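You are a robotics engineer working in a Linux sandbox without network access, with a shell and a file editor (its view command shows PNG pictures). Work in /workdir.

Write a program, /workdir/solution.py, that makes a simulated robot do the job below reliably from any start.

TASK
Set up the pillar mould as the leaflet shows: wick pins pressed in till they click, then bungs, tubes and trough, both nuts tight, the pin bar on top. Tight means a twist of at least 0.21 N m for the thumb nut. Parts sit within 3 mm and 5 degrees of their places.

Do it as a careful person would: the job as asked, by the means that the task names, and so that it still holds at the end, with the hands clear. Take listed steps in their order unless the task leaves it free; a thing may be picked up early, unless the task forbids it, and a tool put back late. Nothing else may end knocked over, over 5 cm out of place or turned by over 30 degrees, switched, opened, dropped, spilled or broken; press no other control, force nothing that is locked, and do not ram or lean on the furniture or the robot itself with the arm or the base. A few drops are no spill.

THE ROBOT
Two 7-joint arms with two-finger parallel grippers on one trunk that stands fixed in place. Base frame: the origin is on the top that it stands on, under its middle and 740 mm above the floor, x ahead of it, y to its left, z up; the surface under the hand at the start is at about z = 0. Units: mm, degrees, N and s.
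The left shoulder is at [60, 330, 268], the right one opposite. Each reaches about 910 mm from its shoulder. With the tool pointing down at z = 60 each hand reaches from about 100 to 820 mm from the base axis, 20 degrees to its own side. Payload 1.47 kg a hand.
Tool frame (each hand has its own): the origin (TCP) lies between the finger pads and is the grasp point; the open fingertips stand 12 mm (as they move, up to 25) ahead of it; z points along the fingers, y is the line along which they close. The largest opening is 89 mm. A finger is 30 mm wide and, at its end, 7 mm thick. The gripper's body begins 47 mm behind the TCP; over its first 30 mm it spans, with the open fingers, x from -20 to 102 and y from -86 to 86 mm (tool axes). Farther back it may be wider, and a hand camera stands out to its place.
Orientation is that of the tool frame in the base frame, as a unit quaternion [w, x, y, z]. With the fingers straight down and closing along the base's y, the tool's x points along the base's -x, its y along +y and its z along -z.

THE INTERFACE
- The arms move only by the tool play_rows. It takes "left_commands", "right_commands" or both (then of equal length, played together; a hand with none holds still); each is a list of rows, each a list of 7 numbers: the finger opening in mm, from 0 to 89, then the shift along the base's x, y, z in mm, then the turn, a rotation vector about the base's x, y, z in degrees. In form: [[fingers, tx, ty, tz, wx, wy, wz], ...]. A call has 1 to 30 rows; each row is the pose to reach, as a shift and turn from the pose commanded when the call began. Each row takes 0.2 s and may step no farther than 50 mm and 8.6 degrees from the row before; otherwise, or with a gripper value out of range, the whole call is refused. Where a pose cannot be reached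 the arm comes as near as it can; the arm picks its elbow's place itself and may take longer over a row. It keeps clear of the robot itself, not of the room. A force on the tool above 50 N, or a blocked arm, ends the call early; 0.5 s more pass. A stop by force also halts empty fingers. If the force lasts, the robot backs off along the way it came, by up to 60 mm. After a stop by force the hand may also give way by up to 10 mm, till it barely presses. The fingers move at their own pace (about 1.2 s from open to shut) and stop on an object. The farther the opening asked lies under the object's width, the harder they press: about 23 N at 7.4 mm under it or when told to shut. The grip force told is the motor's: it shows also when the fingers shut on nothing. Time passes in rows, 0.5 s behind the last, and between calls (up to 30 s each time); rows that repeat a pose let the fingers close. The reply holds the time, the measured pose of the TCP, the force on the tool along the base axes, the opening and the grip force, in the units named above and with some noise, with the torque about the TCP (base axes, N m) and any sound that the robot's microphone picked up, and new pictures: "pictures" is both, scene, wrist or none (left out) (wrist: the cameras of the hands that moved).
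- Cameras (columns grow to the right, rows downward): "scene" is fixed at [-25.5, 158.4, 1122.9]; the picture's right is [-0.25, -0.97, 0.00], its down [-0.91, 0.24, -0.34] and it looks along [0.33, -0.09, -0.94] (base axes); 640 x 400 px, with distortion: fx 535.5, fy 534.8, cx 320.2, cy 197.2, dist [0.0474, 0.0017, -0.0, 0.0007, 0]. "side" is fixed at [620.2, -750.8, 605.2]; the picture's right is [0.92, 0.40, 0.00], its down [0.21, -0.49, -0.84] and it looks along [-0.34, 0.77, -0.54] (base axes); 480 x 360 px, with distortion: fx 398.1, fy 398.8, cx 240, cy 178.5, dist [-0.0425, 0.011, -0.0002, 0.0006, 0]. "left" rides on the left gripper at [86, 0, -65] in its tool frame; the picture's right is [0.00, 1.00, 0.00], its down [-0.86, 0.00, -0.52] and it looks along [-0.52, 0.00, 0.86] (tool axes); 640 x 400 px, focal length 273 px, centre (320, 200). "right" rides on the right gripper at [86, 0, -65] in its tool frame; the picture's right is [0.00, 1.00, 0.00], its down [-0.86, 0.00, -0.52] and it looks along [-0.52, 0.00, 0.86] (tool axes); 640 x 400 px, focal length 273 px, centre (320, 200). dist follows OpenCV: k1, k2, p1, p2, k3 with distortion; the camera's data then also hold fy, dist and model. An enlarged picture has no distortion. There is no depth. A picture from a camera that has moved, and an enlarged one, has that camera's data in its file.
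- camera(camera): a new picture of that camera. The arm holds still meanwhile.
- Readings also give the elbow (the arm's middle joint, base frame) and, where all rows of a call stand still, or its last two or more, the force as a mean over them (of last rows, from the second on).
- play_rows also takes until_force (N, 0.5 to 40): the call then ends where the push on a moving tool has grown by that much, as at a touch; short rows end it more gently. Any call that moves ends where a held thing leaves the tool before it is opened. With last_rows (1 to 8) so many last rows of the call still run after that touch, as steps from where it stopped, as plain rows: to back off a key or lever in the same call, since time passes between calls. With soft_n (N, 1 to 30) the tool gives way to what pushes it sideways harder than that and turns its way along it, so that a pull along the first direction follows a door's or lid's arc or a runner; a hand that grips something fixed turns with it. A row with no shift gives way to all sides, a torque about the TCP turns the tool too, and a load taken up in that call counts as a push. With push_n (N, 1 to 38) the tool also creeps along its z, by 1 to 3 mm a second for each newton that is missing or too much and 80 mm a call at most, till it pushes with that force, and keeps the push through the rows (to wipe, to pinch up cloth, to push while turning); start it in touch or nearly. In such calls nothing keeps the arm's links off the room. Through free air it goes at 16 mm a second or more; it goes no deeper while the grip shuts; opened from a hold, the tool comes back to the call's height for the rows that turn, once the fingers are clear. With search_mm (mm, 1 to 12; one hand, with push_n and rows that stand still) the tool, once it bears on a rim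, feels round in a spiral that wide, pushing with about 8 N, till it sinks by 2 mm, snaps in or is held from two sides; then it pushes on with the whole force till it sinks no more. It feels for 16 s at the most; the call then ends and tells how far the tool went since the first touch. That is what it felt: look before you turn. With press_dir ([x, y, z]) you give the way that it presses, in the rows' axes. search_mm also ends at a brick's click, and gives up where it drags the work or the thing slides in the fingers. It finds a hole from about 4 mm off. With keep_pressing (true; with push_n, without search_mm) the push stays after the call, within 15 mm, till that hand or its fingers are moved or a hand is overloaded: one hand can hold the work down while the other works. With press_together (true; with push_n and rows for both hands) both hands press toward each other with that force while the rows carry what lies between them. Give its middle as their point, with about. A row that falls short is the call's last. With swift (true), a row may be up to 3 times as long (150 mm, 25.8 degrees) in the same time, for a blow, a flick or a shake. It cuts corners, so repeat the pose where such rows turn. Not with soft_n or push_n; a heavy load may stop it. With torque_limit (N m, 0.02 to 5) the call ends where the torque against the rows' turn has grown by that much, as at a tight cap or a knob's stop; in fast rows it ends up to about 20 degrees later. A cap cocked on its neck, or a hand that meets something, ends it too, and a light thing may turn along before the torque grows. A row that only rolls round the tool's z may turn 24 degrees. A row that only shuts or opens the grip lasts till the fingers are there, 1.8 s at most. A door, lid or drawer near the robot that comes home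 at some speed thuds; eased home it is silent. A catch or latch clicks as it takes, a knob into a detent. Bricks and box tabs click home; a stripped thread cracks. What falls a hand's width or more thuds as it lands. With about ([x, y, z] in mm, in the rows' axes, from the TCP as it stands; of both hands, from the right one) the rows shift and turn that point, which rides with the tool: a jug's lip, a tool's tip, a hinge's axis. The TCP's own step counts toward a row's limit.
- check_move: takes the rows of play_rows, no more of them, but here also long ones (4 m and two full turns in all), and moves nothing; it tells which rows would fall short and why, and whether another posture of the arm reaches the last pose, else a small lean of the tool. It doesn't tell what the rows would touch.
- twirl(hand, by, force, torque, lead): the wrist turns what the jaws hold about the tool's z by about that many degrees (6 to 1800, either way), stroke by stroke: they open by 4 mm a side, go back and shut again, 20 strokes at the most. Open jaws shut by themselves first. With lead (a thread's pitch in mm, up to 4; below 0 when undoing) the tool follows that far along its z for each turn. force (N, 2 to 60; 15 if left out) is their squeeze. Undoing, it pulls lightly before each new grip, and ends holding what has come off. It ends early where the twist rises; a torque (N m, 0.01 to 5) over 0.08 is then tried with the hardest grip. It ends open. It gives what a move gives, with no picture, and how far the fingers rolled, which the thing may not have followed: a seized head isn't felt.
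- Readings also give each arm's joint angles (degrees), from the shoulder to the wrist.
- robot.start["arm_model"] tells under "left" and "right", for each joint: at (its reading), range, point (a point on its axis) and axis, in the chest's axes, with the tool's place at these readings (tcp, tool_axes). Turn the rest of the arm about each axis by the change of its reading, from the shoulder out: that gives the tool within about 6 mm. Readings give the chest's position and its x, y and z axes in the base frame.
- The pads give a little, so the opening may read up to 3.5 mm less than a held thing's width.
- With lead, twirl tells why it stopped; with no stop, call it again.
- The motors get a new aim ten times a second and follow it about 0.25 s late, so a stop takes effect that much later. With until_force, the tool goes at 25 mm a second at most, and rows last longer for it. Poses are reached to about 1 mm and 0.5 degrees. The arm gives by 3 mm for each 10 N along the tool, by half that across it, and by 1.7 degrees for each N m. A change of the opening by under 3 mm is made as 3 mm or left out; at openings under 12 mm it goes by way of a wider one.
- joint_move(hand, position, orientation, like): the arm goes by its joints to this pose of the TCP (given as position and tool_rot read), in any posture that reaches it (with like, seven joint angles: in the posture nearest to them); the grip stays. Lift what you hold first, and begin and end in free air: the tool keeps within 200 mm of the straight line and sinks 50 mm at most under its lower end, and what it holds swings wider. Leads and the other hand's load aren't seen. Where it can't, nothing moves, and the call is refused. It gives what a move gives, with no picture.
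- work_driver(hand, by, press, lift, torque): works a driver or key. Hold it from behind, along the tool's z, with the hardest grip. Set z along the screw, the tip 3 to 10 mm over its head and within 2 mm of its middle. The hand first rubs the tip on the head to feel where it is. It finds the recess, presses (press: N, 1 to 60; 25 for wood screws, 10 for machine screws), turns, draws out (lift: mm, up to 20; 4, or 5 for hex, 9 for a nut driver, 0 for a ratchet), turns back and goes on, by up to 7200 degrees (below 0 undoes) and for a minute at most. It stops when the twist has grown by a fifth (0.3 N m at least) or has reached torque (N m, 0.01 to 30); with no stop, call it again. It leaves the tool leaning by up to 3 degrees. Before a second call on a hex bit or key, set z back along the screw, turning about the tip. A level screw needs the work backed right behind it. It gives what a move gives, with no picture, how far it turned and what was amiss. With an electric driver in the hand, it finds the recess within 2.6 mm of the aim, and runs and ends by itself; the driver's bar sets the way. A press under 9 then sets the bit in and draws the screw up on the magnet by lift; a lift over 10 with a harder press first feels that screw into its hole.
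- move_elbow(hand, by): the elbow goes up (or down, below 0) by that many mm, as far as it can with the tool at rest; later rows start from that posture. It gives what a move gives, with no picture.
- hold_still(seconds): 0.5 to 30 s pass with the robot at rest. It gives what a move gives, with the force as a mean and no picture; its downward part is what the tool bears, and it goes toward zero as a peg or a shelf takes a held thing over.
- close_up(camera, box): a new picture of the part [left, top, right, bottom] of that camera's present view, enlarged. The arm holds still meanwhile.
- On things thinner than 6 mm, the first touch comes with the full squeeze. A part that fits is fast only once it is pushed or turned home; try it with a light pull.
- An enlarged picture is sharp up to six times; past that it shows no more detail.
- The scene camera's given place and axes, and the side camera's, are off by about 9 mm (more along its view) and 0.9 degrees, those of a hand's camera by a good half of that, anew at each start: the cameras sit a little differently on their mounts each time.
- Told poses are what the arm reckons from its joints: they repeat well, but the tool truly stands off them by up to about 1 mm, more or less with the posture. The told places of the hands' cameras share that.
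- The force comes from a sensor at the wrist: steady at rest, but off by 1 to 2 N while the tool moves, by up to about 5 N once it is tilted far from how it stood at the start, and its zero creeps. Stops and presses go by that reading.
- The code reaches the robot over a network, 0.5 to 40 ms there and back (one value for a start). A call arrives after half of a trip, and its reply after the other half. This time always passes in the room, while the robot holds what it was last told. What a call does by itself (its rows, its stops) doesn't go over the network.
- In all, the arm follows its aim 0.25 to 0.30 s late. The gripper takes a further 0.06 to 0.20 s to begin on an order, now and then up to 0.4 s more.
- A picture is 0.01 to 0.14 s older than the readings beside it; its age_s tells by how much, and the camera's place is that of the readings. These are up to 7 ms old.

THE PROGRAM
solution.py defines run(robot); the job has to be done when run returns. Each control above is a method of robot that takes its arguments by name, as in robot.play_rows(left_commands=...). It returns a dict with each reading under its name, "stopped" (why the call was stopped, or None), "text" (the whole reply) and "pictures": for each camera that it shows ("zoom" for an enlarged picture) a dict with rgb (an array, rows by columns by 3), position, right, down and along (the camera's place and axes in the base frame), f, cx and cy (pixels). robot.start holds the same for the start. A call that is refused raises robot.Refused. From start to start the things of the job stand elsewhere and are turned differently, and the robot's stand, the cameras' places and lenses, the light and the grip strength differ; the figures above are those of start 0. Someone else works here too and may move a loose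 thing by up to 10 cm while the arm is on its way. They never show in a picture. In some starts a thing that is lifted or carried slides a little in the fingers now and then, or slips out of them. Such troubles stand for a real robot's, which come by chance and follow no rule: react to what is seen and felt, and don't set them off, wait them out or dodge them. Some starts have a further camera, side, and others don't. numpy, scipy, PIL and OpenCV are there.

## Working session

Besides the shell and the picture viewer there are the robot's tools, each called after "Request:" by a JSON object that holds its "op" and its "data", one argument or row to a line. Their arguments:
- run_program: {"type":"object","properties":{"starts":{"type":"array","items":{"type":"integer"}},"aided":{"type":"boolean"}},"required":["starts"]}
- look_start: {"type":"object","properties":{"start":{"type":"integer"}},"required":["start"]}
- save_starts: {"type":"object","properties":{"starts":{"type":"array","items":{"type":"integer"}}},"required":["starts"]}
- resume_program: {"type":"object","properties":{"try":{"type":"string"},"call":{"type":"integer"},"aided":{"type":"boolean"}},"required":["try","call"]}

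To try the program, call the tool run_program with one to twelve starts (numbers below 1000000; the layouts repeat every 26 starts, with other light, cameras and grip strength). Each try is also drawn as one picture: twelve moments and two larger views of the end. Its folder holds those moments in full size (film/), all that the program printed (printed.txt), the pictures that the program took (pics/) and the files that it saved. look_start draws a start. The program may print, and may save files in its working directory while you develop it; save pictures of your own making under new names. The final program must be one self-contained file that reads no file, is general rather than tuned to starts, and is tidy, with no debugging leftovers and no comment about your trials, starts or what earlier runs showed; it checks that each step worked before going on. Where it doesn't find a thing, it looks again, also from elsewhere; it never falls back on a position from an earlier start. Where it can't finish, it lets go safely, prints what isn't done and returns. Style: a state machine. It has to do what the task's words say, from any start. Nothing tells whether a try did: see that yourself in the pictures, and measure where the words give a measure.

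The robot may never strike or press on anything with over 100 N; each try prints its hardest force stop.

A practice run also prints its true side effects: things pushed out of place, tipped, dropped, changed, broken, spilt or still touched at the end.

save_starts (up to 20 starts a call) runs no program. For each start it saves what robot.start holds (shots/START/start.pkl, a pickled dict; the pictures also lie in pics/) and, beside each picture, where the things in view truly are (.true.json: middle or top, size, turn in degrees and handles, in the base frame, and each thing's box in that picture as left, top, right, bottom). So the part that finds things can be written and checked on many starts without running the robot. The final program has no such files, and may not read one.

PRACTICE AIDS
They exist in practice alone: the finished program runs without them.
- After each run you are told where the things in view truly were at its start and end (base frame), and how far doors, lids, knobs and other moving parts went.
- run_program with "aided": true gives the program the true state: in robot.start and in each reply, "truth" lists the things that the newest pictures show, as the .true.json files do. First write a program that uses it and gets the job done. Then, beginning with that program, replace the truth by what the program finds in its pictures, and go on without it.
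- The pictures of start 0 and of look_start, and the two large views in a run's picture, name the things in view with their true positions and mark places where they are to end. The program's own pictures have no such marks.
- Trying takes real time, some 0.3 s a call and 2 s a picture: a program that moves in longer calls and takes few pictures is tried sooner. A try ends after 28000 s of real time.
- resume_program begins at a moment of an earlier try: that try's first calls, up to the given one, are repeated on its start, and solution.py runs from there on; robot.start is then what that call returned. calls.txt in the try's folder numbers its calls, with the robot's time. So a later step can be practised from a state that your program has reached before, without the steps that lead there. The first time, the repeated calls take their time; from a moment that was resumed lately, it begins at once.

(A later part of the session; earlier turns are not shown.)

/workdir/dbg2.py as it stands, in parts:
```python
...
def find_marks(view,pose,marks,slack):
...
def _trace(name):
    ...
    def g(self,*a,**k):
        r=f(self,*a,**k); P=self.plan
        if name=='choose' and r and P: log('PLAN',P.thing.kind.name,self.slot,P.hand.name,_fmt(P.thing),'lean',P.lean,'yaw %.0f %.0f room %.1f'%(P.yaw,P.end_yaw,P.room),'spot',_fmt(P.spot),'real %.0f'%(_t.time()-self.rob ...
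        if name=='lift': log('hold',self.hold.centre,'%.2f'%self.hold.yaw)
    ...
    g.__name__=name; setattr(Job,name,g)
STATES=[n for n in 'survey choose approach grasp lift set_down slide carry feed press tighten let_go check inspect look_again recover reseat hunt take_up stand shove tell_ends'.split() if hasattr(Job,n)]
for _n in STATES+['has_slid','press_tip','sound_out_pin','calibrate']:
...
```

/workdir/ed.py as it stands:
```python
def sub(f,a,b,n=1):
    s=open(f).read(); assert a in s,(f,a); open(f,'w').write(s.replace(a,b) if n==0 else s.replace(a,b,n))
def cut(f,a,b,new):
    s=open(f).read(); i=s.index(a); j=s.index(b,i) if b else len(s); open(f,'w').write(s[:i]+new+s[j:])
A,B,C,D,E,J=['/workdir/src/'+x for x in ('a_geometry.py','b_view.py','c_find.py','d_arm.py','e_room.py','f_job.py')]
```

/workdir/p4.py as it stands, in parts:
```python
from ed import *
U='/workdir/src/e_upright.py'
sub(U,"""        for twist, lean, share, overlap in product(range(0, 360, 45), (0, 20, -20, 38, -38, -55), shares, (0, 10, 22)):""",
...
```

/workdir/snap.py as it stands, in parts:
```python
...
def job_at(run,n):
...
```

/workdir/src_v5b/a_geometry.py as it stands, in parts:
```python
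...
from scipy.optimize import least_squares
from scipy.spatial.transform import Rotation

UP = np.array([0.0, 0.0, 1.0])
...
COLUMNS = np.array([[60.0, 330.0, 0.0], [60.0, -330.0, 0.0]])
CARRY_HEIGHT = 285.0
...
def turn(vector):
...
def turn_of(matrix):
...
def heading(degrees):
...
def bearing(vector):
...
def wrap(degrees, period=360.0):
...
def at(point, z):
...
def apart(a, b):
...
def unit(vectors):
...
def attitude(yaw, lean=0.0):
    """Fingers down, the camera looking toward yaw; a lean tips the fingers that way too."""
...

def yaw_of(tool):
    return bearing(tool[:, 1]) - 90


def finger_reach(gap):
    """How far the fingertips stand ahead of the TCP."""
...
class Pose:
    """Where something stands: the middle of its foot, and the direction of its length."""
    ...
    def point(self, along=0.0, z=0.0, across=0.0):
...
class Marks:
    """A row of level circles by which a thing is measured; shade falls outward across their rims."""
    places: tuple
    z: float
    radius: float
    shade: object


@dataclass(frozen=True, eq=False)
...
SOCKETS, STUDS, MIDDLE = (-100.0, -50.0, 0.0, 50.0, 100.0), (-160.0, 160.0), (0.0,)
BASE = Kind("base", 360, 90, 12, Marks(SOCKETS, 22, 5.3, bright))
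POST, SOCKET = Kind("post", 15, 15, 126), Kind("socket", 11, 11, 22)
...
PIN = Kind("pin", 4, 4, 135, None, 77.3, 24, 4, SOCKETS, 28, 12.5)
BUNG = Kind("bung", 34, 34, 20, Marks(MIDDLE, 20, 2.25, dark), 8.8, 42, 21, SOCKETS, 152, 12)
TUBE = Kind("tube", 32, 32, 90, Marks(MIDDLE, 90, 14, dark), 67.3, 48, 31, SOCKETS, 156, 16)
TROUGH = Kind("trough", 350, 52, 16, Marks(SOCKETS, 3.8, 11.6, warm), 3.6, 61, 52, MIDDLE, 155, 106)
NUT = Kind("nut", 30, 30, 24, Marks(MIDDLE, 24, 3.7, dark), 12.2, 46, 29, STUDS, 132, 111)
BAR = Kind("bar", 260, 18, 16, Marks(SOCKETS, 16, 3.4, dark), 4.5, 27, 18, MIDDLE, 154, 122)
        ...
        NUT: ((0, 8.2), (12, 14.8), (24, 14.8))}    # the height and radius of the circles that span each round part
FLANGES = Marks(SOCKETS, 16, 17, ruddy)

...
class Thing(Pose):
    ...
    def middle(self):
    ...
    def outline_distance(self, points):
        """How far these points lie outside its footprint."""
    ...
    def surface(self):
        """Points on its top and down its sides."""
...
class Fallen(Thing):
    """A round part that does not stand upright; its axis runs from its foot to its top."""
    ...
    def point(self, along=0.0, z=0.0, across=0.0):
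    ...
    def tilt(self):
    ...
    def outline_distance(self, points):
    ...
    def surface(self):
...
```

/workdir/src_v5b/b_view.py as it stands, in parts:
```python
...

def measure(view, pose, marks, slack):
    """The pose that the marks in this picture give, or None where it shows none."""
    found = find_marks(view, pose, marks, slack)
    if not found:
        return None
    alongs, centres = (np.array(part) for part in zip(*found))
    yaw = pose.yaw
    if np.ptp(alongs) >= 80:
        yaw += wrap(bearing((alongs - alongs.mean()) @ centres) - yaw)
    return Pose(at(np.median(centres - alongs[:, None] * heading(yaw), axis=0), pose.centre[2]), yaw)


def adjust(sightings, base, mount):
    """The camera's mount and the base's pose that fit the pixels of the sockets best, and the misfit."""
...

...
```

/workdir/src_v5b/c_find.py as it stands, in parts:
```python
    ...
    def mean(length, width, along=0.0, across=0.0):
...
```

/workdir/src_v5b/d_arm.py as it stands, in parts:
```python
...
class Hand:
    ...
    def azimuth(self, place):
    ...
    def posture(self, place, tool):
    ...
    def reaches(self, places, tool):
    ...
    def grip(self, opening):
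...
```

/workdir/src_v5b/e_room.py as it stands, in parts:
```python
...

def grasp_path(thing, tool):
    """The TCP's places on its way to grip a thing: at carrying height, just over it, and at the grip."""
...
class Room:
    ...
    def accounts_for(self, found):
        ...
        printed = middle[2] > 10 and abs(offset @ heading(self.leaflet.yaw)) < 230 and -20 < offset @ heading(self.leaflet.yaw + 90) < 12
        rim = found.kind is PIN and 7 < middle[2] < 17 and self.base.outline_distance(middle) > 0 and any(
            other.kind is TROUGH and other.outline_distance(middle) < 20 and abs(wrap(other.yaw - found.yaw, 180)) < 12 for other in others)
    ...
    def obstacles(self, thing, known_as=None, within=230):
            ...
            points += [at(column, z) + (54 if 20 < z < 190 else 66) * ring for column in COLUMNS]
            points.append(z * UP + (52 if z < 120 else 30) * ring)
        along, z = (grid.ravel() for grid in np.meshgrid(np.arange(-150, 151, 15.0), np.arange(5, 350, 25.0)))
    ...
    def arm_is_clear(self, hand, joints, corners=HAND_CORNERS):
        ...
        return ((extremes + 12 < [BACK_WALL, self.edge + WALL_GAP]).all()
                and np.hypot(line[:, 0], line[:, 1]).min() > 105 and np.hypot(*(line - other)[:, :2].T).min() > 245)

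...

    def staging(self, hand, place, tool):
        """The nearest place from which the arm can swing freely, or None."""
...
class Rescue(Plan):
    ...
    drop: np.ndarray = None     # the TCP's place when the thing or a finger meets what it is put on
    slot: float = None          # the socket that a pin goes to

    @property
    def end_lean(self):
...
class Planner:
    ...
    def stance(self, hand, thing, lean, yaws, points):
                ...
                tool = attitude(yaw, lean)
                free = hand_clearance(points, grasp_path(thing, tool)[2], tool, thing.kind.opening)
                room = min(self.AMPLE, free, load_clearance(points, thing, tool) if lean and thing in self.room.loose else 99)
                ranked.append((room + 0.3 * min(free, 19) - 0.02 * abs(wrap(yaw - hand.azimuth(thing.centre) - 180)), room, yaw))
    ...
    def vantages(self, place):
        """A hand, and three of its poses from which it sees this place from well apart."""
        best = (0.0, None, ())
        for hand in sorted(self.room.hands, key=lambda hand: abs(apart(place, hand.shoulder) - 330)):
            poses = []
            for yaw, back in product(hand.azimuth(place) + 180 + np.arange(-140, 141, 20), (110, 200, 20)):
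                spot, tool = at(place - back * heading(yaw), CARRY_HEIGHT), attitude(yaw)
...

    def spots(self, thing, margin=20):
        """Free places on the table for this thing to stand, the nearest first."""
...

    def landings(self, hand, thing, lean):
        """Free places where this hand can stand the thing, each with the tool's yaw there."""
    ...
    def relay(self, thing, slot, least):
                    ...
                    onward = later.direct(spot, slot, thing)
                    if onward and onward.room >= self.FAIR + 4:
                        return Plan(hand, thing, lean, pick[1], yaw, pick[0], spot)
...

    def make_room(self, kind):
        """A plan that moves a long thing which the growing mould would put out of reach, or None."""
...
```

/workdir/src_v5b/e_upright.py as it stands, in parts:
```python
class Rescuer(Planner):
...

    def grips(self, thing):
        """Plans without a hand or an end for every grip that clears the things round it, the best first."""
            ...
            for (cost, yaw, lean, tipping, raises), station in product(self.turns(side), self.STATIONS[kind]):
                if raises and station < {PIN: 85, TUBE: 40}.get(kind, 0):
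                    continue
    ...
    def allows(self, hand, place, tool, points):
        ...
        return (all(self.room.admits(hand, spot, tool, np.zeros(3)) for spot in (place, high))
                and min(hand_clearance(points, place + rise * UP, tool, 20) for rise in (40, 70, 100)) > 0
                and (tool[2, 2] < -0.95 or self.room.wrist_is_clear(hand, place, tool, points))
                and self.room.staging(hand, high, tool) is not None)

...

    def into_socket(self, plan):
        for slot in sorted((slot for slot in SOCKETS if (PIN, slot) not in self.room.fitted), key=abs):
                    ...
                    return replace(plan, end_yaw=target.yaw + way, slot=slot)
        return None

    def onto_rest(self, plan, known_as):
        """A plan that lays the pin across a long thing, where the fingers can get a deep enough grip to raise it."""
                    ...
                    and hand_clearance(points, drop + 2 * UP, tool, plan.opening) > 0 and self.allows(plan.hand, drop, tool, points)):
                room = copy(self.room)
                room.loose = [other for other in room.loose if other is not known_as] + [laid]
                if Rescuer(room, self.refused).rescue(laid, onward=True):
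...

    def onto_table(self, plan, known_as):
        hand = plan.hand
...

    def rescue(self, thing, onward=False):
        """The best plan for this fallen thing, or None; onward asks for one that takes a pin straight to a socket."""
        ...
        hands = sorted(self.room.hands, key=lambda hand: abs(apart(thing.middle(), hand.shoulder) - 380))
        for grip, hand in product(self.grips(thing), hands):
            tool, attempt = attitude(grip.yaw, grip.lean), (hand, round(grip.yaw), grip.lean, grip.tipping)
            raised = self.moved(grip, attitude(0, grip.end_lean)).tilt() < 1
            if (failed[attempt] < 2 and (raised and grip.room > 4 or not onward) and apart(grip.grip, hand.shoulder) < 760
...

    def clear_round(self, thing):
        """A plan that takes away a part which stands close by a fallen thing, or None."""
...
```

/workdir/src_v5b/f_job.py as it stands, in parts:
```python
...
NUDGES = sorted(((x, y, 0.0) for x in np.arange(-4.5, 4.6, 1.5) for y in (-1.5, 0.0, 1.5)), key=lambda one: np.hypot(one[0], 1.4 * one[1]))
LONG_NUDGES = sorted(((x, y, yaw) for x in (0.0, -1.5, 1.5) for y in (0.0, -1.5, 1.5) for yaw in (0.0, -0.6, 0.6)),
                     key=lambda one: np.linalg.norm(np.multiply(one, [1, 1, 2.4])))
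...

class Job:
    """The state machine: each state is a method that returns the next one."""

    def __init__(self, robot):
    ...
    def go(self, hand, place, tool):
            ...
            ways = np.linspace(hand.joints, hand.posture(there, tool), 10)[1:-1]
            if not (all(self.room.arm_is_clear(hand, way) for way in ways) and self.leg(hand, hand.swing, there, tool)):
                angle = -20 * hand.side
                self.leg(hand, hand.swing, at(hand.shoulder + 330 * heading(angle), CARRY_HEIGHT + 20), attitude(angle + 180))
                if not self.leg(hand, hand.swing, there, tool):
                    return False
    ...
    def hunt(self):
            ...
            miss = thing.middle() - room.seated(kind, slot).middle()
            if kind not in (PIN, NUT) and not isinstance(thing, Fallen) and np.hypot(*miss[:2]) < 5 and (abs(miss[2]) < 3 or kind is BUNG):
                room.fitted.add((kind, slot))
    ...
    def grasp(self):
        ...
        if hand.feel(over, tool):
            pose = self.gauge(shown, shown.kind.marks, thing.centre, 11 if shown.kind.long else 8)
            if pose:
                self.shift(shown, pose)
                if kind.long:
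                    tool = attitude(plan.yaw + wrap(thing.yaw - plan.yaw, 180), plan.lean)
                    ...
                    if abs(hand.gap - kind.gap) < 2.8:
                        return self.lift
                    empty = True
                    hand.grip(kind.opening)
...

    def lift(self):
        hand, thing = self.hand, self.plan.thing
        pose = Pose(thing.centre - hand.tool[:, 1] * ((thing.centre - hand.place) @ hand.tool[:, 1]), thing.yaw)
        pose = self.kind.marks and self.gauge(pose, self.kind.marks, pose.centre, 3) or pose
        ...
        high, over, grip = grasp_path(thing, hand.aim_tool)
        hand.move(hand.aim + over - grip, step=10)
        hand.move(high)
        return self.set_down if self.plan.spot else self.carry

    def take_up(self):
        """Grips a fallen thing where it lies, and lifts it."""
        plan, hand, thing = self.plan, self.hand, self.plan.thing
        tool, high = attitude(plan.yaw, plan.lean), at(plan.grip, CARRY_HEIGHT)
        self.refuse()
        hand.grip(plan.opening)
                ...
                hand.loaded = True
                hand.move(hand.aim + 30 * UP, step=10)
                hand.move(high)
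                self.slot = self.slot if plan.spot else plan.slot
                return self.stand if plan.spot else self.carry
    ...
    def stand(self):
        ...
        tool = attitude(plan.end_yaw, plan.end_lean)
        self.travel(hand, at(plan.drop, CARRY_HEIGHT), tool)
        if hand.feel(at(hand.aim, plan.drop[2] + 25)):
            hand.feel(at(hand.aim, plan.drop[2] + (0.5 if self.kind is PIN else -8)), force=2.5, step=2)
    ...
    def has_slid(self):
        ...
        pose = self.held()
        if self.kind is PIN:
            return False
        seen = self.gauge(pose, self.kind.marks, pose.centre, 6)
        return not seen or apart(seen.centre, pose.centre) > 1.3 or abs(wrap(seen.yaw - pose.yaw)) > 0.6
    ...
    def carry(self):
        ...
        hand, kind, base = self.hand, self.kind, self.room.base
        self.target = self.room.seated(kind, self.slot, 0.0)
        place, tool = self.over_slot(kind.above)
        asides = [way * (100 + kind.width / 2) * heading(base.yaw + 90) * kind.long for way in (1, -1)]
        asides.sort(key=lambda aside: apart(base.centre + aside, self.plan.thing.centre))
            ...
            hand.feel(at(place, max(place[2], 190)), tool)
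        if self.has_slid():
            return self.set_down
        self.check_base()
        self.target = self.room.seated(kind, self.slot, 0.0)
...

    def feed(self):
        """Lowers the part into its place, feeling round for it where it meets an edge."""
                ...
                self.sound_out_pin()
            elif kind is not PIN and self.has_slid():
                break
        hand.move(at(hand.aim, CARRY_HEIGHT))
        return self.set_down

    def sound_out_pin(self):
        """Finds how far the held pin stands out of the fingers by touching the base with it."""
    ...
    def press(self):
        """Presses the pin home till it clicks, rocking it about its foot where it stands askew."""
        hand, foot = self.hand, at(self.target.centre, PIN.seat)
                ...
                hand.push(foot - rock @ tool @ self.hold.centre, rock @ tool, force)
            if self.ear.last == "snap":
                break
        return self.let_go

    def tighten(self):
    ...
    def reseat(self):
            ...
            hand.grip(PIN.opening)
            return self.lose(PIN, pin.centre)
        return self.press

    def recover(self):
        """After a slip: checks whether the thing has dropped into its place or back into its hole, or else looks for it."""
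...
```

```bash
cd /workdir && python3 - <<'E'
from ed import *
U='/workdir/src/e_upright.py'
# --- marks that may stand higher
sub(A,'''    """A row of level circles by which a thing is measured; shade falls outward across their rims."""
    places: tuple
    z: float
    radius: float
    shade: object
''','''    """A row of level circles by which a thing is measured; shade falls outward across their rims."""
    places: tuple
    z: float
    radius: float
    shade: object
    rises: tuple = (0.0,)   # how much higher they may stand
''')
sub(A,"FLANGES = Marks(SOCKETS, 16, 17, ruddy)","FLANGES = Marks(SOCKETS, 16, 17, ruddy, (0.0, 11.0))    # a bung may rest on its socket till the tube pushes it home")
cut(B,'def measure(','def adjust(','''def measure(view, pose, marks, slack):
    """The pose that the marks in this picture give, or None where it shows none."""
    poses = []
    for found in filter(None, (find_marks(view, pose, replace(marks, z=marks.z + rise), slack) for rise in marks.rises)):
        alongs, centres = (np.array(part) for part in zip(*found))
        yaw = pose.yaw
        if np.ptp(alongs) >= 80:
            yaw += wrap(bearing((alongs - alongs.mean()) @ centres) - yaw)
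        poses.append(Pose(at(np.median(centres - alongs[:, None] * heading(yaw), axis=0), pose.centre[2]), yaw))
    return min(poses, key=lambda seen: apart(seen.centre, pose.centre), default=None)


''')
# --- mast, columns, rim
sub(E,'''def grasp_path(thing, tool):''','''def column_clearance(place, tool, opening):
    """How far the gripper stays from the axes of the arms' columns; the robot keeps it some 75 mm off."""
    return hand_clearance((COLUMNS + np.arange(0, 270, 10.0)[:, None, None] * UP).reshape(-1, 3), place, tool, opening)


def mast(z):
    """The middle of the camera mast, which leans back, at these heights."""
    return np.stack([-0.15 * np.maximum(z - 60, 0), 0 * z, z], -1)


def grasp_path(thing, tool):''')
sub(E,"points.append(z * UP + (52 if z < 120 else 30) * ring)","points.append(mast(z) + (52 if z < 120 else 30) * ring)")
sub(E,"and np.hypot(line[:, 0], line[:, 1]).min() > 105 and","and np.linalg.norm(line - mast(line[:, 2]), axis=1).min() > 105 and")
sub(E,"7 < middle[2] < 17 and","7 < middle[2] < 26 and")
sub(E,'''                free = hand_clearance(points, grasp_path(thing, tool)[2], tool, thing.kind.opening)
''','''                grip = grasp_path(thing, tool)[2]
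                free = min(hand_clearance(points, grip, tool, thing.kind.opening), column_clearance(grip, tool, thing.kind.opening) - 60)
''')
sub(E,'''    def staging(self, hand, place, tool):''','''    def admits_way(self, hand, poses):
        """Whether the arm can pass through these poses without a turn of its wrist by the long way round."""
        return all(self.admits(hand, *pose) for pose in poses) and np.abs(np.diff([hand.posture(*pose)[6] for pose in poses])).max() < 90

    def staging(self, hand, place, tool):''')
sub(A,'''def yaw_of(tool):''','''def poses_between(place, tool, end, end_tool, count=9):
    """Poses along the straight way from one pose to another."""
    twist = turn_of(end_tool @ tool.T)
    return [(place + share * (end - place), turn(share * twist) @ tool) for share in np.linspace(0, 1, count)]


def yaw_of(tool):''')
sub(E,"best = (0.0, None, ())","best = (-np.inf, None, ())")
sub(E,"(110, 200, 20)):","(110, 200, 20, 290)):")
sub(E,'''    slot: float = None          # the socket that a pin goes to
''','''    slot: float = None          # the socket that a pin goes to
    height: float = None        # of the way there, where it can be a low one
''')
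sub(E,'''                    if onward and onward.room >= self.FAIR + 4:''','''                    if onward and onward.room >= self.FAIR + 4:''')
sub(E,'''    def make_room(self, kind):''','''    def rolling_side(self, bar, tool, known_as):
        """The side to which there is room to tip the bar over with the hand in this attitude, or None."""
        points = self.room.obstacles(bar, known_as)
        return next((side for side in (tool[:, 1], -tool[:, 1])
                     if replace(bar, centre=bar.centre + 20 * side).outline_distance(points).min(initial=99) > 6
                     and hand_clearance(points, bar.centre + 40 * side - finger_reach(0) * tool[:, 2], tool, 0) > 2), None)

    def make_room(self, kind):''')
# --- rescues
sub(U,'''                and min(hand_clearance(points, place + rise * UP, tool, 20) for rise in (40, 70, 100)) > 0
''','''                and min(hand_clearance(points, place + rise * UP, tool, 20) for rise in (40, 70, 100)) > 0
                and column_clearance(place, tool, 30) > 76
''')
cut(U,'''                room = copy(self.room)
''','''        return None

    def onto_table''','''                if self.can_raise(laid, known_as):
                    return replace(plan, end_yaw=end_yaw, spot=laid, drop=drop)
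''')
sub(U,'''    def into_socket(self, plan):''','''    def can_raise(self, laid, known_as):
        """Whether the thing could be raised in one go if it lay like this."""
        room = copy(self.room)
        room.loose = [other for other in room.loose if other is not known_as] + [laid]
        return bool(Rescuer(room, self.refused).rescue(laid, onward=True))

    def low_way(self, plan, points):
        """The least height at which the held thing can go straight to where it is put down, or None."""
        for height in max(plan.grip[2], plan.drop[2]) + np.array([35, 70, 110]):
            poses = poses_between(at(plan.grip, height), attitude(plan.yaw, plan.lean), at(plan.drop, height), attitude(plan.end_yaw, plan.end_lean), 13)
            loads = (place + self.moved(plan, tool).surface()[::3] for place, tool in poses)
            if (all(hand_clearance(points, place, tool, plan.opening) > self.FAIR and column_clearance(place, tool, plan.opening) > 80 for place, tool in poses)
                    and all(load[:, 2].min() > 12 and cdist(load, points).min() > 14 for load in loads)
                    and self.room.admits_way(plan.hand, poses) and all(self.room.wrist_is_clear(plan.hand, *pose, points) for pose in poses)):
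                return height
        return None

    def into_socket(self, plan):''')
sub(A,"from scipy.spatial.transform import Rotation","from scipy.spatial.distance import cdist\nfrom scipy.spatial.transform import Rotation")
cut(U,'    def onto_table(','    def rescue(','''    def table_ends(self, plan, known_as):
        """The plan with each of its possible ends on the table, the nearest first."""
        hand = plan.hand
        tried = [where for _, _, where, _ in self.refused] + [known_as.middle()]
        within_reach = (spot for spot in self.spots(known_as, 50) if 200 < apart(spot.centre, hand.shoulder) < 560
                        and (plan.tipping or min(apart(spot.centre, where) for where in tried) > 70))
        for spot in islice(within_reach, 0, 60, 3):
            points, outward = self.room.obstacles(spot, known_as, 400), hand.azimuth(spot.centre)
            yaws = [plan.yaw, *outward + 180 + np.array([0, 35, -35, 70, -70])]
            if not plan.tipping:    # along the table there is most room to tip it later
                yaws = self.room.base.yaw + plan.yaw - plan.thing.yaw + np.array([0, 180, 35, -35, 145, -145])
            for yaw in yaws:
                tool = attitude(yaw, plan.end_lean)
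                held, (tips, body) = self.moved(plan, tool), hand_depths(tool, plan.opening)
                drop = at(spot.centre - held.middle(), max(tips, -held.surface()[:, 2].min()))
                if (drop[2] - body > 6 and hand_clearance(points, drop, tool, plan.opening) > self.FAIR
                        and self.allows(hand, drop, tool, points)):
                    yield replace(plan, end_yaw=yaw, spot=replace(held, centre=drop + held.centre), drop=drop)

    def onto_table(self, plan, known_as):
        """A plan that stands the thing on the table, or lays it there; best of all so that it can be raised next."""
        ends = list(islice(self.table_ends(plan, known_as), 1 if plan.tipping else 8))
        return next(chain((end for end in ends if plan.tipping or self.can_raise(end.spot, known_as)), ends), None)

''')
cut(U,'''            raised = self.moved(grip''','''    def clear_round''','''            raised = self.moved(grip, attitude(0, grip.end_lean)).tilt() < 1 if thing.kind is PIN else grip.tipping
            if (failed[attempt] < 2 and (raised and grip.room > 4 or not onward) and apart(grip.grip, hand.shoulder) < 760
                    and not self.was_refused(hand, thing, grip.lean, grip.yaw)):
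                failed[attempt] += 1
                plan = replace(grip, hand=hand)
                if self.allows(hand, plan.grip, tool, points):
                    plan = self.onto_table(plan, thing) if thing.kind is not PIN else self.into_socket(plan) if raised else self.onto_rest(plan, thing)
                    if plan and plan.spot and not onward and apart(plan.grip, plan.drop) < 250:
                        plan.height = self.low_way(plan, points)
                    if plan:
                        return plan
        return None

''')
# --- job
sub(J,'''            if not (all(self.room.arm_is_clear(hand, way) for way in ways) and self.leg(hand, hand.swing, there, tool)):
''','''            if not (all(self.room.arm_is_clear(hand, way) for way in ways) and self.leg(hand, hand.swing, there, tool)
                    or self.room.admits_way(hand, poses_between(hand.aim, hand.aim_tool, there, tool))
                    and hand.reaches([there], tool) and self.leg(hand, hand.move, there, tool)):
''')
sub(J,'''np.hypot(*miss[:2]) < 5 and''','''np.hypot(*miss[:2]) < 8 and''')
sub(J,'''            pose = self.gauge(shown, shown.kind.marks, thing.centre, 11 if shown.kind.long else 8)
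            if pose:
                self.shift(shown, pose)
''','''            pose = self.gauge(shown, shown.kind.marks, thing.centre, 11 if shown.kind.long else 8)
            if pose or kind is BAR and thing is self.found:
                self.shift(shown, pose or thing)
''')
sub(J,'''                        return self.lift
                    empty = True''','''                        return self.lift if pose or hand.gap > BAR.height + 1 else self.roll_over
                    empty = True''')
sub(J,'''    def lift(self):
''','''    def roll_over(self):
        """Tips the bar, which lies on its side, over by its top edge; where there is no room for that, first takes it elsewhere."""
        plan, hand, bar = self.plan, self.hand, self.plan.thing
        bar.centre, bar.yaw = self.between_fingers(bar.centre), yaw_of(hand.tool)
        side = self.planner.rolling_side(bar, hand.aim_tool, bar)
        if side is None:
            for plan.spot, plan.end_yaw in self.planner.landings(hand, bar, plan.lean):
                if self.planner.rolling_side(plan.spot, attitude(plan.end_yaw, plan.lean), bar) is not None:
                    return self.lift
        edge = hand.aim + 25 * UP
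        hand.grip(BAR.opening)
        hand.move(edge)
        if side is not None:
            hand.grip(0)
            hand.move(edge + 11 * side)
            hand.feel(hand.aim - 20 * UP, force=3, step=2)
            hand.wipe(25 * side, 6)
        hand.move(at(hand.aim, CARRY_HEIGHT))
        return self.doubt(bar)

    def between_fingers(self, place):
        """Where the fingers have pushed this place as they closed."""
        closing = self.hand.tool[:, 1]
        return place - closing * ((place - self.hand.place) @ closing)

    def lift(self):
''')
sub(J,"pose = Pose(thing.centre - hand.tool[:, 1] * ((thing.centre - hand.place) @ hand.tool[:, 1]), thing.yaw)","pose = Pose(self.between_fingers(thing.centre), thing.yaw)")
sub(J,'''        hand.move(hand.aim + over - grip, step=10)
        hand.move(high)
''','''        hand.move(hand.aim + over - grip, step=10)
        column = min(COLUMNS, key=thing.outline_distance)
        if self.kind.long and thing.outline_distance(column) < 115:    # a shoulder bulges over its column's foot
            hand.move(over + 0.6 * (high - over))
            aside = (115 - thing.outline_distance(column)) * unit(thing.centre - column)
            hand.move(hand.aim + aside)
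            high += aside
        hand.move(high)
''')
sub(J,'''                hand.move(hand.aim + 30 * UP, step=10)
                hand.move(high)
''','''                hand.move(hand.aim + 30 * UP, step=10)
                hand.move(at(high, plan.height or CARRY_HEIGHT))
''')
sub(J,'''        self.travel(hand, at(plan.drop, CARRY_HEIGHT), tool)
''','''        if not (plan.height and hand.reaches([at(plan.drop, plan.height)], tool) and hand.move(at(plan.drop, plan.height), tool, 20)):
            self.travel(hand, at(plan.drop, CARRY_HEIGHT), tool)
''')
sub(J,'''        self.target = self.room.seated(kind, self.slot, 0.0)
        return self.feed
''','''        self.target = self.room.seated(kind, self.slot, 0.0)
        return self.insert if kind is PIN else self.feed
''')
cut(J,'    def feed(self):','    def sound_out_pin','''    def lower(self, nudge):
        """Lowers the part over its place, shifted and turned by this nudge, till it touches; gives the height of its foot."""
        hand, kind, (along, across, yaw) = self.hand, self.kind, nudge
        place, level = self.over_slot(kind.above)
        top, tool = Pose(place, yaw_of(level)).point(along, 0, across), turn([0, 0, yaw]) @ level
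        bottom, force = FEEDS[kind]
        hand.move(at(top, hand.aim[2]), tool)
        if hand.feel(top, tool):
            hand.move(top, tool)
            if kind is not TUBE or hand.feel(top - (kind.above - bottom - 26) * UP, tool, force):
                hand.feel(top - (kind.above - bottom) * UP, tool, force, 2)
        return self.held().centre[2]

    def back_off(self):
        """Raises the part clear of what it has met."""
        foot = self.held().centre[2]
        self.hand.move(self.hand.aim + (14 if foot > self.kind.above - 2 else self.kind.above - foot) * UP, step=15)

    def feed(self):
        """Lowers the part into its place, feeling round for it where it meets an edge."""
        hand, kind = self.hand, self.kind
        if kind.long:
            place, level = self.over_slot(kind.above)
            hand.move(at(place, hand.aim[2]), level)
        for nudge in islice(self.nudges.get(kind, NUDGES), len(LONG_NUDGES)):
            if THROUGH[kind] < self.lower(nudge) < kind.above and kind is NUT:
                hand.wipe(np.zeros(3), 9, search_mm=4)
            if self.held().centre[2] < THROUGH[kind]:
                return self.tighten if kind is NUT else self.let_go
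            self.back_off()
            if self.has_slid():
                break
        hand.move(at(hand.aim, CARRY_HEIGHT))
        return self.set_down

    def insert(self):
        """Feels for the socket with the pin's foot, and presses the pin home only where it stands in it."""
        self.ear.last = None
        for sounded, nudge in enumerate([PIN_NUDGES[0], *PIN_NUDGES]):
            if SOCKET.height - 4 < self.lower(nudge) < SOCKET.height - 0.3:
                self.hand.wipe(np.zeros(3), 8)    # a light push slides it down the socket's funnel
            foot = self.held().centre[2]
            if self.ear.last == "snap" or BASE.height + 0.6 < foot < SOCKET.height - 4 and (self.press() or sounded):
                return self.let_go
            self.back_off()
            self.hand.loaded = True
            if not sounded or min(abs(foot - BASE.height), abs(foot - SOCKET.height)) > 1.2:
                self.sound_out_pin()
        self.hand.move(at(self.hand.aim, CARRY_HEIGHT))
        return self.set_down

''')
sub(J,'''        """Presses the pin home till it clicks, rocking it about its foot where it stands askew."""''','''        """Presses the pin home, rocking it about its foot where it stands askew; True once it has clicked."""''')
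sub(J,'''            if self.ear.last == "snap":
                break
        return self.let_go
''','''            if self.ear.last == "snap":
                return True
        return False
''')
sub(J,'''            return self.lose(PIN, pin.centre)
        return self.press
''','''            return self.lose(PIN, pin.centre)
        self.press()
        return self.let_go
''')
cut(J,'FEEDS = ','\n\nclass Job','''FEEDS = {PIN: (10, 3), BUNG: (132, 2), TUBE: (12, 6), TROUGH: (101, 4), NUT: (112, 3), BAR: (118, 2.5)}    # lowest foot, and force
THROUGH = {BUNG: 135.5, TUBE: 19, TROUGH: 109, NUT: 122, BAR: 125}    # with its foot under this height a part is on
''')
sub(J,'''LONG_NUDGES = ''','''PIN_NUDGES = sorted(product(np.arange(-8, 8.1, 2), (-1.7, 0.0, 1.7), [0.0]), key=lambda one: np.hypot(one[0], 2.2 * one[1]))
LONG_NUDGES = ''')
sub(J,'''        if self.kind is PIN:
            return False
        seen = self.gauge''','''        seen = self.gauge''')
sub(J,"        if self.has_slid():\n            return self.set_down\n        self.check_base()","        if kind is not PIN and self.has_slid():\n            return self.set_down\n        self.check_base()")
sub('dbg2.py',"feed press tighten","feed insert roll_over tighten")
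sub('dbg2.py',"'end %.0f'%P.end_lean)","'end %.0f'%P.end_lean,'low',getattr(P,'height',None))")
E
cat > t57.py <<'E'
from snap import *
def d(p): return None if not p else '%s %s lean %.0f->%.0f yaw %.0f->%.0f room %.1f spot %s low %s'%(type(p).__name__,p.hand.name,p.lean,p.end_lean,p.yaw,p.end_yaw,p.room,None if not p.spot else p.spot.middle(),getattr(p,'height',None))
if __name__=='__main__':
  J,R,P=job_at('054_start115',735)
  R.loose=[t for t in R.loose if not isinstance(t,Fallen)]
  for _ in range(5):
    t=time.time(); p=P.plan(BUNG,50.); print(d(p),'%.1fs'%(time.time()-t))
    if not p: break
    J.plan,J.hand=p,p.hand; J.refuse()
  for run,n in (('054_start115',438),('054_start115',475),('054_start115',520),('054_start115',611),('054_start108',620),('054_start108',657),('054_start108',171),('054_start117',206),('054_start117',605)):
    J,R,P=job_at(run,n)
    for th in R.loose:
        if isinstance(th,Fallen):
            t=time.time(); p=P.rescue(th) or P.clear_round(th) or P.shove(th); print(run,n,th.kind.name,th.middle(),'%.0f'%th.tilt(),d(p),'%.1fs'%(time.time()-t),flush=True)
E
timeout 400 python3 t57.py
```

```text
Plan left lean 40->40 yaw 105->135 room 6.4 spot [135.15  75.41  10.  ] low None 0.6s
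Plan left lean 30->30 yaw 105->135 room 5.9 spot [135.15  75.41  10.  ] low None 0.9s
Plan left lean 40->40 yaw 120->135 room 4.6 spot [135.15  75.41  10.  ] low None 1.1s
Plan left lean 40->40 yaw 135->135 room 2.1 spot [135.15  75.41  10.  ] low None 1.2s
None 1.0s
054_start115 438 bung [396.39  45.62  13.97] 112 Rescue left lean 0->0 yaw 140->95 room 10.0 spot [210.07  50.52  13.58] low None 6.0s
054_start115 475 bung [209.98  51.02  14.36] 102 Rescue right lean 0->0 yaw 160->276 room 10.0 spot [210.02 125.52  15.12] low 63.10559633911835 26.1s
054_start115 520 bung [211.12 125.6   14.32] 111 Rescue left lean -45->38 yaw 70->91 room 8.7 spot [210.02 125.52  25.47] low None 4.6s
054_start115 611 bung [152.43 338.71  14.69] 103 None 10.1s
054_start108 620 bung [427.87  87.69   9.84] 176 Rescue left lean 35->-50 yaw 220->92 room 3.7 spot [430.23 206.9   27.37] low 67.47250886385659 2.5s
054_start108 657 bung [431.08 220.92  11.06] 176 Rescue left lean 35->-50 yaw 0->95 room 10.0 spot [430.45 231.9   20.47] low 103.68735464476467 1.4s
054_start108 171 pin [332.9  -26.68  14.  ] 90 Rescue left lean 0->0 yaw 62->-2 room 8.9 spot [224.62 -85.06  18.  ] low 75.69999999999999 1.6s
054_start117 206 pin [286.91 163.94  14.  ] 90 Rescue left lean 0->0 yaw 57->-180 room 10.0 spot [218.65 115.22  18.  ] low 75.7 0.8s
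054_start117 605 pin [412.   182.42   9.74] 96 Rescue right lean 0->6 yaw -4->-180 room 10.0 spot [218.65 115.22  18.  ] low None 0.7s
```

```bash
cd /workdir && python3 - <<'E'
from ed import *
U='/workdir/src/e_upright.py'
sub(U,"    def grips(self, thing):","    def grips(self, thing, raising_only):")
sub(U,"if raises and station < {PIN: 85, TUBE: 40}.get(kind, 0):","if station < {PIN: 85, TUBE: 40}.get(kind, 0) if raises else raising_only:")
sub(U,"product(self.grips(thing), hands)","product(self.grips(thing, onward), hands)")
sub(U,"1 if plan.tipping else 8))","1 if plan.tipping else 24))")
sub(U,"np.array([0, 180, 35, -35, 145, -145])","np.array([0, 180, 45, -45, 135, -135])")
sub(U,"(raised and grip.room > 4 or not onward)","(grip.room > 4 or not onward)")
E
timeout 400 python3 t57.py
```

```text
Plan left lean 40->40 yaw 105->135 room 6.4 spot [135.15  75.41  10.  ] low None 1.0s
Plan left lean 30->30 yaw 105->135 room 5.9 spot [135.15  75.41  10.  ] low None 1.6s
Plan left lean 40->40 yaw 120->135 room 4.6 spot [135.15  75.41  10.  ] low None 1.7s
Plan left lean 40->40 yaw 135->135 room 2.1 spot [135.15  75.41  10.  ] low None 1.8s
None 1.4s
054_start115 438 bung [396.39  45.62  13.97] 112 Rescue left lean 0->0 yaw 140->95 room 10.0 spot [210.07  50.52  13.58] low None 8.4s
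054_start115 475 bung [209.98  51.02  14.36] 102 Rescue right lean 0->0 yaw 160->276 room 10.0 spot [210.02 125.52  15.12] low 63.10559633911835 38.8s
054_start115 520 bung [211.12 125.6   14.32] 111 Rescue left lean -45->38 yaw 70->91 room 8.7 spot [210.02 125.52  25.47] low None 6.1s
054_start115 611 bung [152.43 338.71  14.69] 103 None 14.8s
054_start108 620 bung [427.87  87.69   9.84] 176 Rescue left lean 35->-50 yaw 220->92 room 3.7 spot [430.23 206.9   27.37] low 67.47250886385659 3.3s
054_start108 657 bung [431.08 220.92  11.06] 176 Rescue left lean 35->-50 yaw 0->95 room 10.0 spot [430.45 231.9   20.47] low 103.68735464476467 1.8s
054_start108 171 pin [332.9  -26.68  14.  ] 90 Rescue left lean 0->0 yaw 62->-2 room 8.9 spot [224.62 -85.06  18.  ] low 75.69999999999999 0.8s
054_start117 206 pin [286.91 163.94  14.  ] 90 Rescue left lean 0->0 yaw 57->-180 room 10.0 spot [218.65 115.22  18.  ] low 75.7 0.7s
054_start117 605 pin [412.   182.42   9.74] 96 Rescue right lean 0->6 yaw -4->-180 room 10.0 spot [218.65 115.22  18.  ] low None 0.7s
```

```bash
cd /workdir && cat > t58.py <<'E'
from t57 import *
import cProfile,pstats
J,R,P=job_at('054_start115',475)
print([(t.kind.name,t.centre[:2].round()) for t in R.loose],R.block.centre,R.leaflet.centre,R.base.centre,R.edge)
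th=[t for t in R.loose if isinstance(t,Fallen)][0]
print([s.centre[:2].round().tolist() for s in P.spots(th,50)][:70])
oc=Rescuer.can_raise
def cr(self,laid,k):
    t=time.time(); r=oc(self,laid,k); print('  can',laid.middle().round(),'%.0f'%laid.yaw,r,'%.1f'%(time.time()-t)); return r
Rescuer.can_raise=cr
pr=cProfile.Profile(); pr.enable(); p=P.rescue(th); pr.disable(); print(d(p))
pstats.Stats(pr).sort_stats('cumtime').print_stats(14)
E
timeout 400 python3 t58.py | cut -c1-400 | grep -v '^$'
```

```text
[('bar', array([429.,  74.])), ('tube', array([ 435., -128.])), ('tube', array([ 422., -202.])), ('tube', array([ 168., -214.])), ('tube', array([ 399., -352.])), ('tube', array([ 334., -427.])), ('bung', array([486., 499.])), ('bung', array([156., 260.])), ('bung', array([ 13., 241.])), ('bung', array([312., 511.])), ('nut', array([169., -42.])), ('nut', array([ 163., -324.])), ('trough', array([
[[210.0, 51.0], [195.0, 51.0], [210.0, 76.0], [195.0, 76.0], [180.0, 50.0], [180.0, 75.0], [165.0, 50.0], [210.0, 101.0], [165.0, 75.0], [195.0, 101.0], [180.0, 100.0], [150.0, 50.0], [150.0, 75.0], [165.0, 100.0], [210.0, 126.0], [135.0, 50.0], [135.0, 75.0], [210.0, -124.0], [285.0, -199.0], [300.0, -199.0], [315.0, -199.0], [330.0, -199.0], [300.0, -224.0], [315.0, -224.0], [375.0, 301.0], [330
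  can [210. 126.  15.] 90 True 5.7
Rescue right lean 0->0 yaw 160->276 room 10.0 spot [210.02 125.52  15.12] low 63.10559633911835
         33669839 function calls (33669823 primitive calls) in 56.268 seconds
   Ordered by: cumulative time
   List reduced from 280 to 14 due to restriction <14>
   ncalls  tottime  percall  cumtime  percall filename:lineno(function)
      2/1    0.003    0.001   56.314   56.314 /workdir/src/e_upright.py:136(rescue)
      8/7    0.001    0.000   54.845    7.835 /workdir/src/e_upright.py:131(onto_table)
       33    0.018    0.001   54.325    1.646 /workdir/src/e_upright.py:112(table_ends)
      316    0.006    0.000   51.700    0.164 /workdir/src/e_upright.py:116(<genexpr>)
      573    0.156    0.000   51.689    0.090 /workdir/src/e_room.py:316(spots)
     5004    2.659    0.001   50.394    0.010 /workdir/src/e_room.py:120(obstacles)
   139908    3.232    0.000   39.396    0.000 /workdir/src/a_geometry.py:177(surface)
   646524    5.963    0.000   29.610    0.000 /workdir/src/a_geometry.py:91(point)
  1427588    9.527    0.000   26.597    0.000 /workdir/src/a_geometry.py:40(heading)
      8/7    0.000    0.000    5.656    0.808 {built-in method builtins.next}
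     10/8    0.000    0.000    5.656    0.707 /workdir/src/e_upright.py:134(<genexpr>)
        1    0.000    0.000    5.656    5.656 /workdir/t58.py:8(cr)
        1    0.000    0.000    5.655    5.655 /workdir/src/e_upright.py:67(can_raise)
```

```bash
cd /workdir && python3 - <<'E'
from ed import *
U='/workdir/src/e_upright.py'
cut(E,'    def spots(self','    def landings','''    def spots(self, thing, margin=20, spacing=0):
        """Free places on the table for this thing to stand, the nearest first."""
        base, points, given = self.room.base, self.room.obstacles(thing, thing, np.inf), []
        spots = [Thing(base.point(along, 0, across), base.yaw, thing.kind)
                 for along in range(-450, 451, 25) for across in range(-240, 241, 15)]
        fallen = [other.surface() for other in self.room.loose if isinstance(other, Fallen) and other is not thing]
        for spot in sorted(spots, key=lambda spot: apart(spot.centre, thing.middle())):
            if (130 < spot.centre[0] < 540 and min(apart(spot.centre, column) for column in COLUMNS) > 250
                    and spot.centre[1] + spot.kind.length / 2 < self.room.edge - 60 - margin
                    and all(apart(spot.centre, other) > spacing for other in given) and spot.outline_distance(points).min() > margin
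                    and all(spot.outline_distance(other).min() > 80 for other in fallen)):
                given += [spot.centre] * bool(spacing)
                yield spot

''')
sub(U,"self.spots(known_as, 50) if","self.spots(known_as, 42, 40) if")
sub(U,"islice(within_reach, 0, 60, 3)","islice(within_reach, 20)")
sub(U,"1 if plan.tipping else 24))","1 if plan.tipping else 40))")
E
timeout 400 python3 t57.py
```

```text
Plan left lean 40->40 yaw 105->135 room 6.4 spot [135.15  75.41  10.  ] low None 0.6s
Plan left lean 30->30 yaw 105->135 room 5.9 spot [135.15  75.41  10.  ] low None 1.4s
Plan left lean 40->40 yaw 120->135 room 4.6 spot [135.15  75.41  10.  ] low None 1.5s
Plan left lean 40->40 yaw 135->135 room 2.1 spot [135.15  75.41  10.  ] low None 1.2s
None 1.2s
054_start115 438 bung [396.39  45.62  13.97] 112 Rescue left lean 0->0 yaw 140->95 room 10.0 spot [225.07  50.52  13.58] low None 3.0s
054_start115 475 bung [209.98  51.02  14.36] 102 Rescue right lean 0->0 yaw 160->276 room 10.0 spot [225.15 -99.48  15.12] low 63.10559633911835 4.2s
054_start115 520 bung [211.12 125.6   14.32] 111 Rescue left lean -45->38 yaw 70->91 room 8.7 spot [210.02 125.52  25.47] low None 1.6s
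054_start115 611 bung [152.43 338.71  14.69] 103 None 11.0s
054_start108 620 bung [427.87  87.69   9.84] 176 Rescue left lean 35->-50 yaw 220->159 room 3.7 spot [445.   181.77  27.37] low None 2.2s
054_start108 657 bung [431.08 220.92  11.06] 176 Rescue left lean 35->-50 yaw 0->95 room 10.0 spot [430.45 231.9   20.47] low 103.68735464476467 1.5s
054_start108 171 pin [332.9  -26.68  14.  ] 90 Rescue left lean 0->0 yaw 62->-2 room 8.9 spot [224.62 -85.06  18.  ] low 75.69999999999999 0.6s
054_start117 206 pin [286.91 163.94  14.  ] 90 Rescue left lean 0->0 yaw 57->-180 room 10.0 spot [218.65 115.22  18.  ] low 75.7 0.5s
054_start117 605 pin [412.   182.42   9.74] 96 Rescue right lean 0->6 yaw -4->-180 room 10.0 spot [218.65 115.22  18.  ] low None 0.5s
```

```bash
cd /workdir && sed -i "s/job_at('054_start115',475)/job_at('054_start115',438)/; /pstats.Stats/d; s/pr=cProfile.Profile(); pr.enable(); //; s/pr.disable(); //" t58.py && timeout 400 python3 t58.py | cut -c1-300 | tail -n +3 | tr '\n' ' '
```

```text
  can [225.  51.  14.] 90 True 0.8 Rescue left lean 0->0 yaw 140->95 room 10.0 spot [225.07  50.52  13.58] low None 
```

```bash
cd /workdir && cat > t59.py <<'E'
from t57 import *
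J,R,P=job_at('054_start108',700); print(R.edge)
R.loose=[t for t in R.loose if not isinstance(t,Fallen)]
for c in ((161,534),(300,534),(450,534),(80,500),(600,530),(700,300),(-50,150),(700,-400)):
    h,po=P.vantages(np.array([*c,10.])); print(c,h and h.name,[(p[0][:2].round().tolist(),round(yaw_of(p[1]))) for p in po])
    for z,yaw,tilt in ((8,90,130),(10,0,110),(8,270,60)):
        ax=np.array([*(np.sin(np.radians(tilt))*heading(yaw))[:2],np.cos(np.radians(tilt))]); th=Fallen(np.array([*c,z])-10*ax,yaw,BUNG,ax)
        R.loose.append(th); t=time.time(); p=P.rescue(th) or P.shove(th); print('    ',yaw,tilt,d(p),'%.0fs'%(time.time()-t),flush=True); R.loose.pop()
E
timeout 500 python3 t59.py; python3 vv.py 054_start108 $(ls runs/054_start108*/v07[3-9]*.pkl | head -6 | sed 's/.*v0//; s/.pkl//') c=3 s=0.8
```

```text
524.0
(161, 534) left [([272.0, 367.0], -236), ([322.0, 415.0], -216), ([394.0, 362.0], -216)]
     90 130 None 8s
     0 110 None 9s
     270 60 None 9s
(300, 534) left [([282.0, 426.0], 80), ([352.0, 249.0], -260), ([454.0, 406.0], -220)]
     90 130 Rescue left lean 35->35 yaw 100->99 room 2.4 spot [311.6  357.99  14.47] low None 20s
     0 110 Shove left lean -55->-55 yaw 270->270 room 0.0 spot None low None 4s
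     270 60 None 16s
(450, 534) left [([374.0, 349.0], 68), ([438.0, 244.0], 88), ([510.0, 343.0], -252)]
     90 130 Rescue left lean 35->35 yaw 100->99 room 2.4 spot [476.59 356.48  14.47] low None 22s
     0 110 Shove left lean -55->-55 yaw 270->270 room 0.0 spot None low None 2s
     270 60 None 9s
(80, 500) left [([312.0, 326.0], -217), ([272.0, 442.0], -197), ([358.0, 416.0], -197)]
     90 130 None 11s
     0 110 None 11s
     270 60 None 10s
(600, 530) left [([501.0, 356.0], 60), ([456.0, 278.0], 60), ([566.0, 333.0], 80)]
     90 130 Rescue left lean 35->35 yaw 100->99 room 5.8 spot [536.59 355.94  14.47] low None 19s
     0 110 Rescue left lean 35->35 yaw 100->54 room 1.7 spot [536.59 355.94  13.88] low None 2s
     270 60 Shove left lean -55->-55 yaw 270->270 room 0.0 spot None low None 2s
(700, 300) left [([469.0, 124.0], 37), ([641.0, 207.0], 57), ([619.0, 375.0], -43)]
     90 130 Rescue left lean 25->25 yaw 340->339 room 3.7 spot [536.13 305.94  14.47] low None 29s
     0 110 Rescue left lean 25->25 yaw 20->289 room 8.8 spot [536.13 305.94  13.88] low None 1s
     270 60 Shove left lean 38->38 yaw 320->320 room 0.0 spot None low None 2s
(-50, 150) right [([181.0, -25.0], -217), ([141.0, 91.0], -197), ([227.0, 65.0], -197)]
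     90 130 None 2s
     0 110 None 2s
     270 60 None 0s
(700, -400) right [([609.0, -461.0], 34), ([619.0, -678.0], 74), ([624.0, -321.0], -46)]
     90 130 Rescue right lean 25->25 yaw 20->19 room 3.0 spot [ 484.3  -443.62   14.47] low None 19s
     0 110 Rescue right lean 25->25 yaw 20->289 room 8.8 spot [ 484.3  -443.62   13.88] low None 2s
     270 60 Shove right lean -55->-55 yaw 230->230 room 0.0 spot None low None 7s
```

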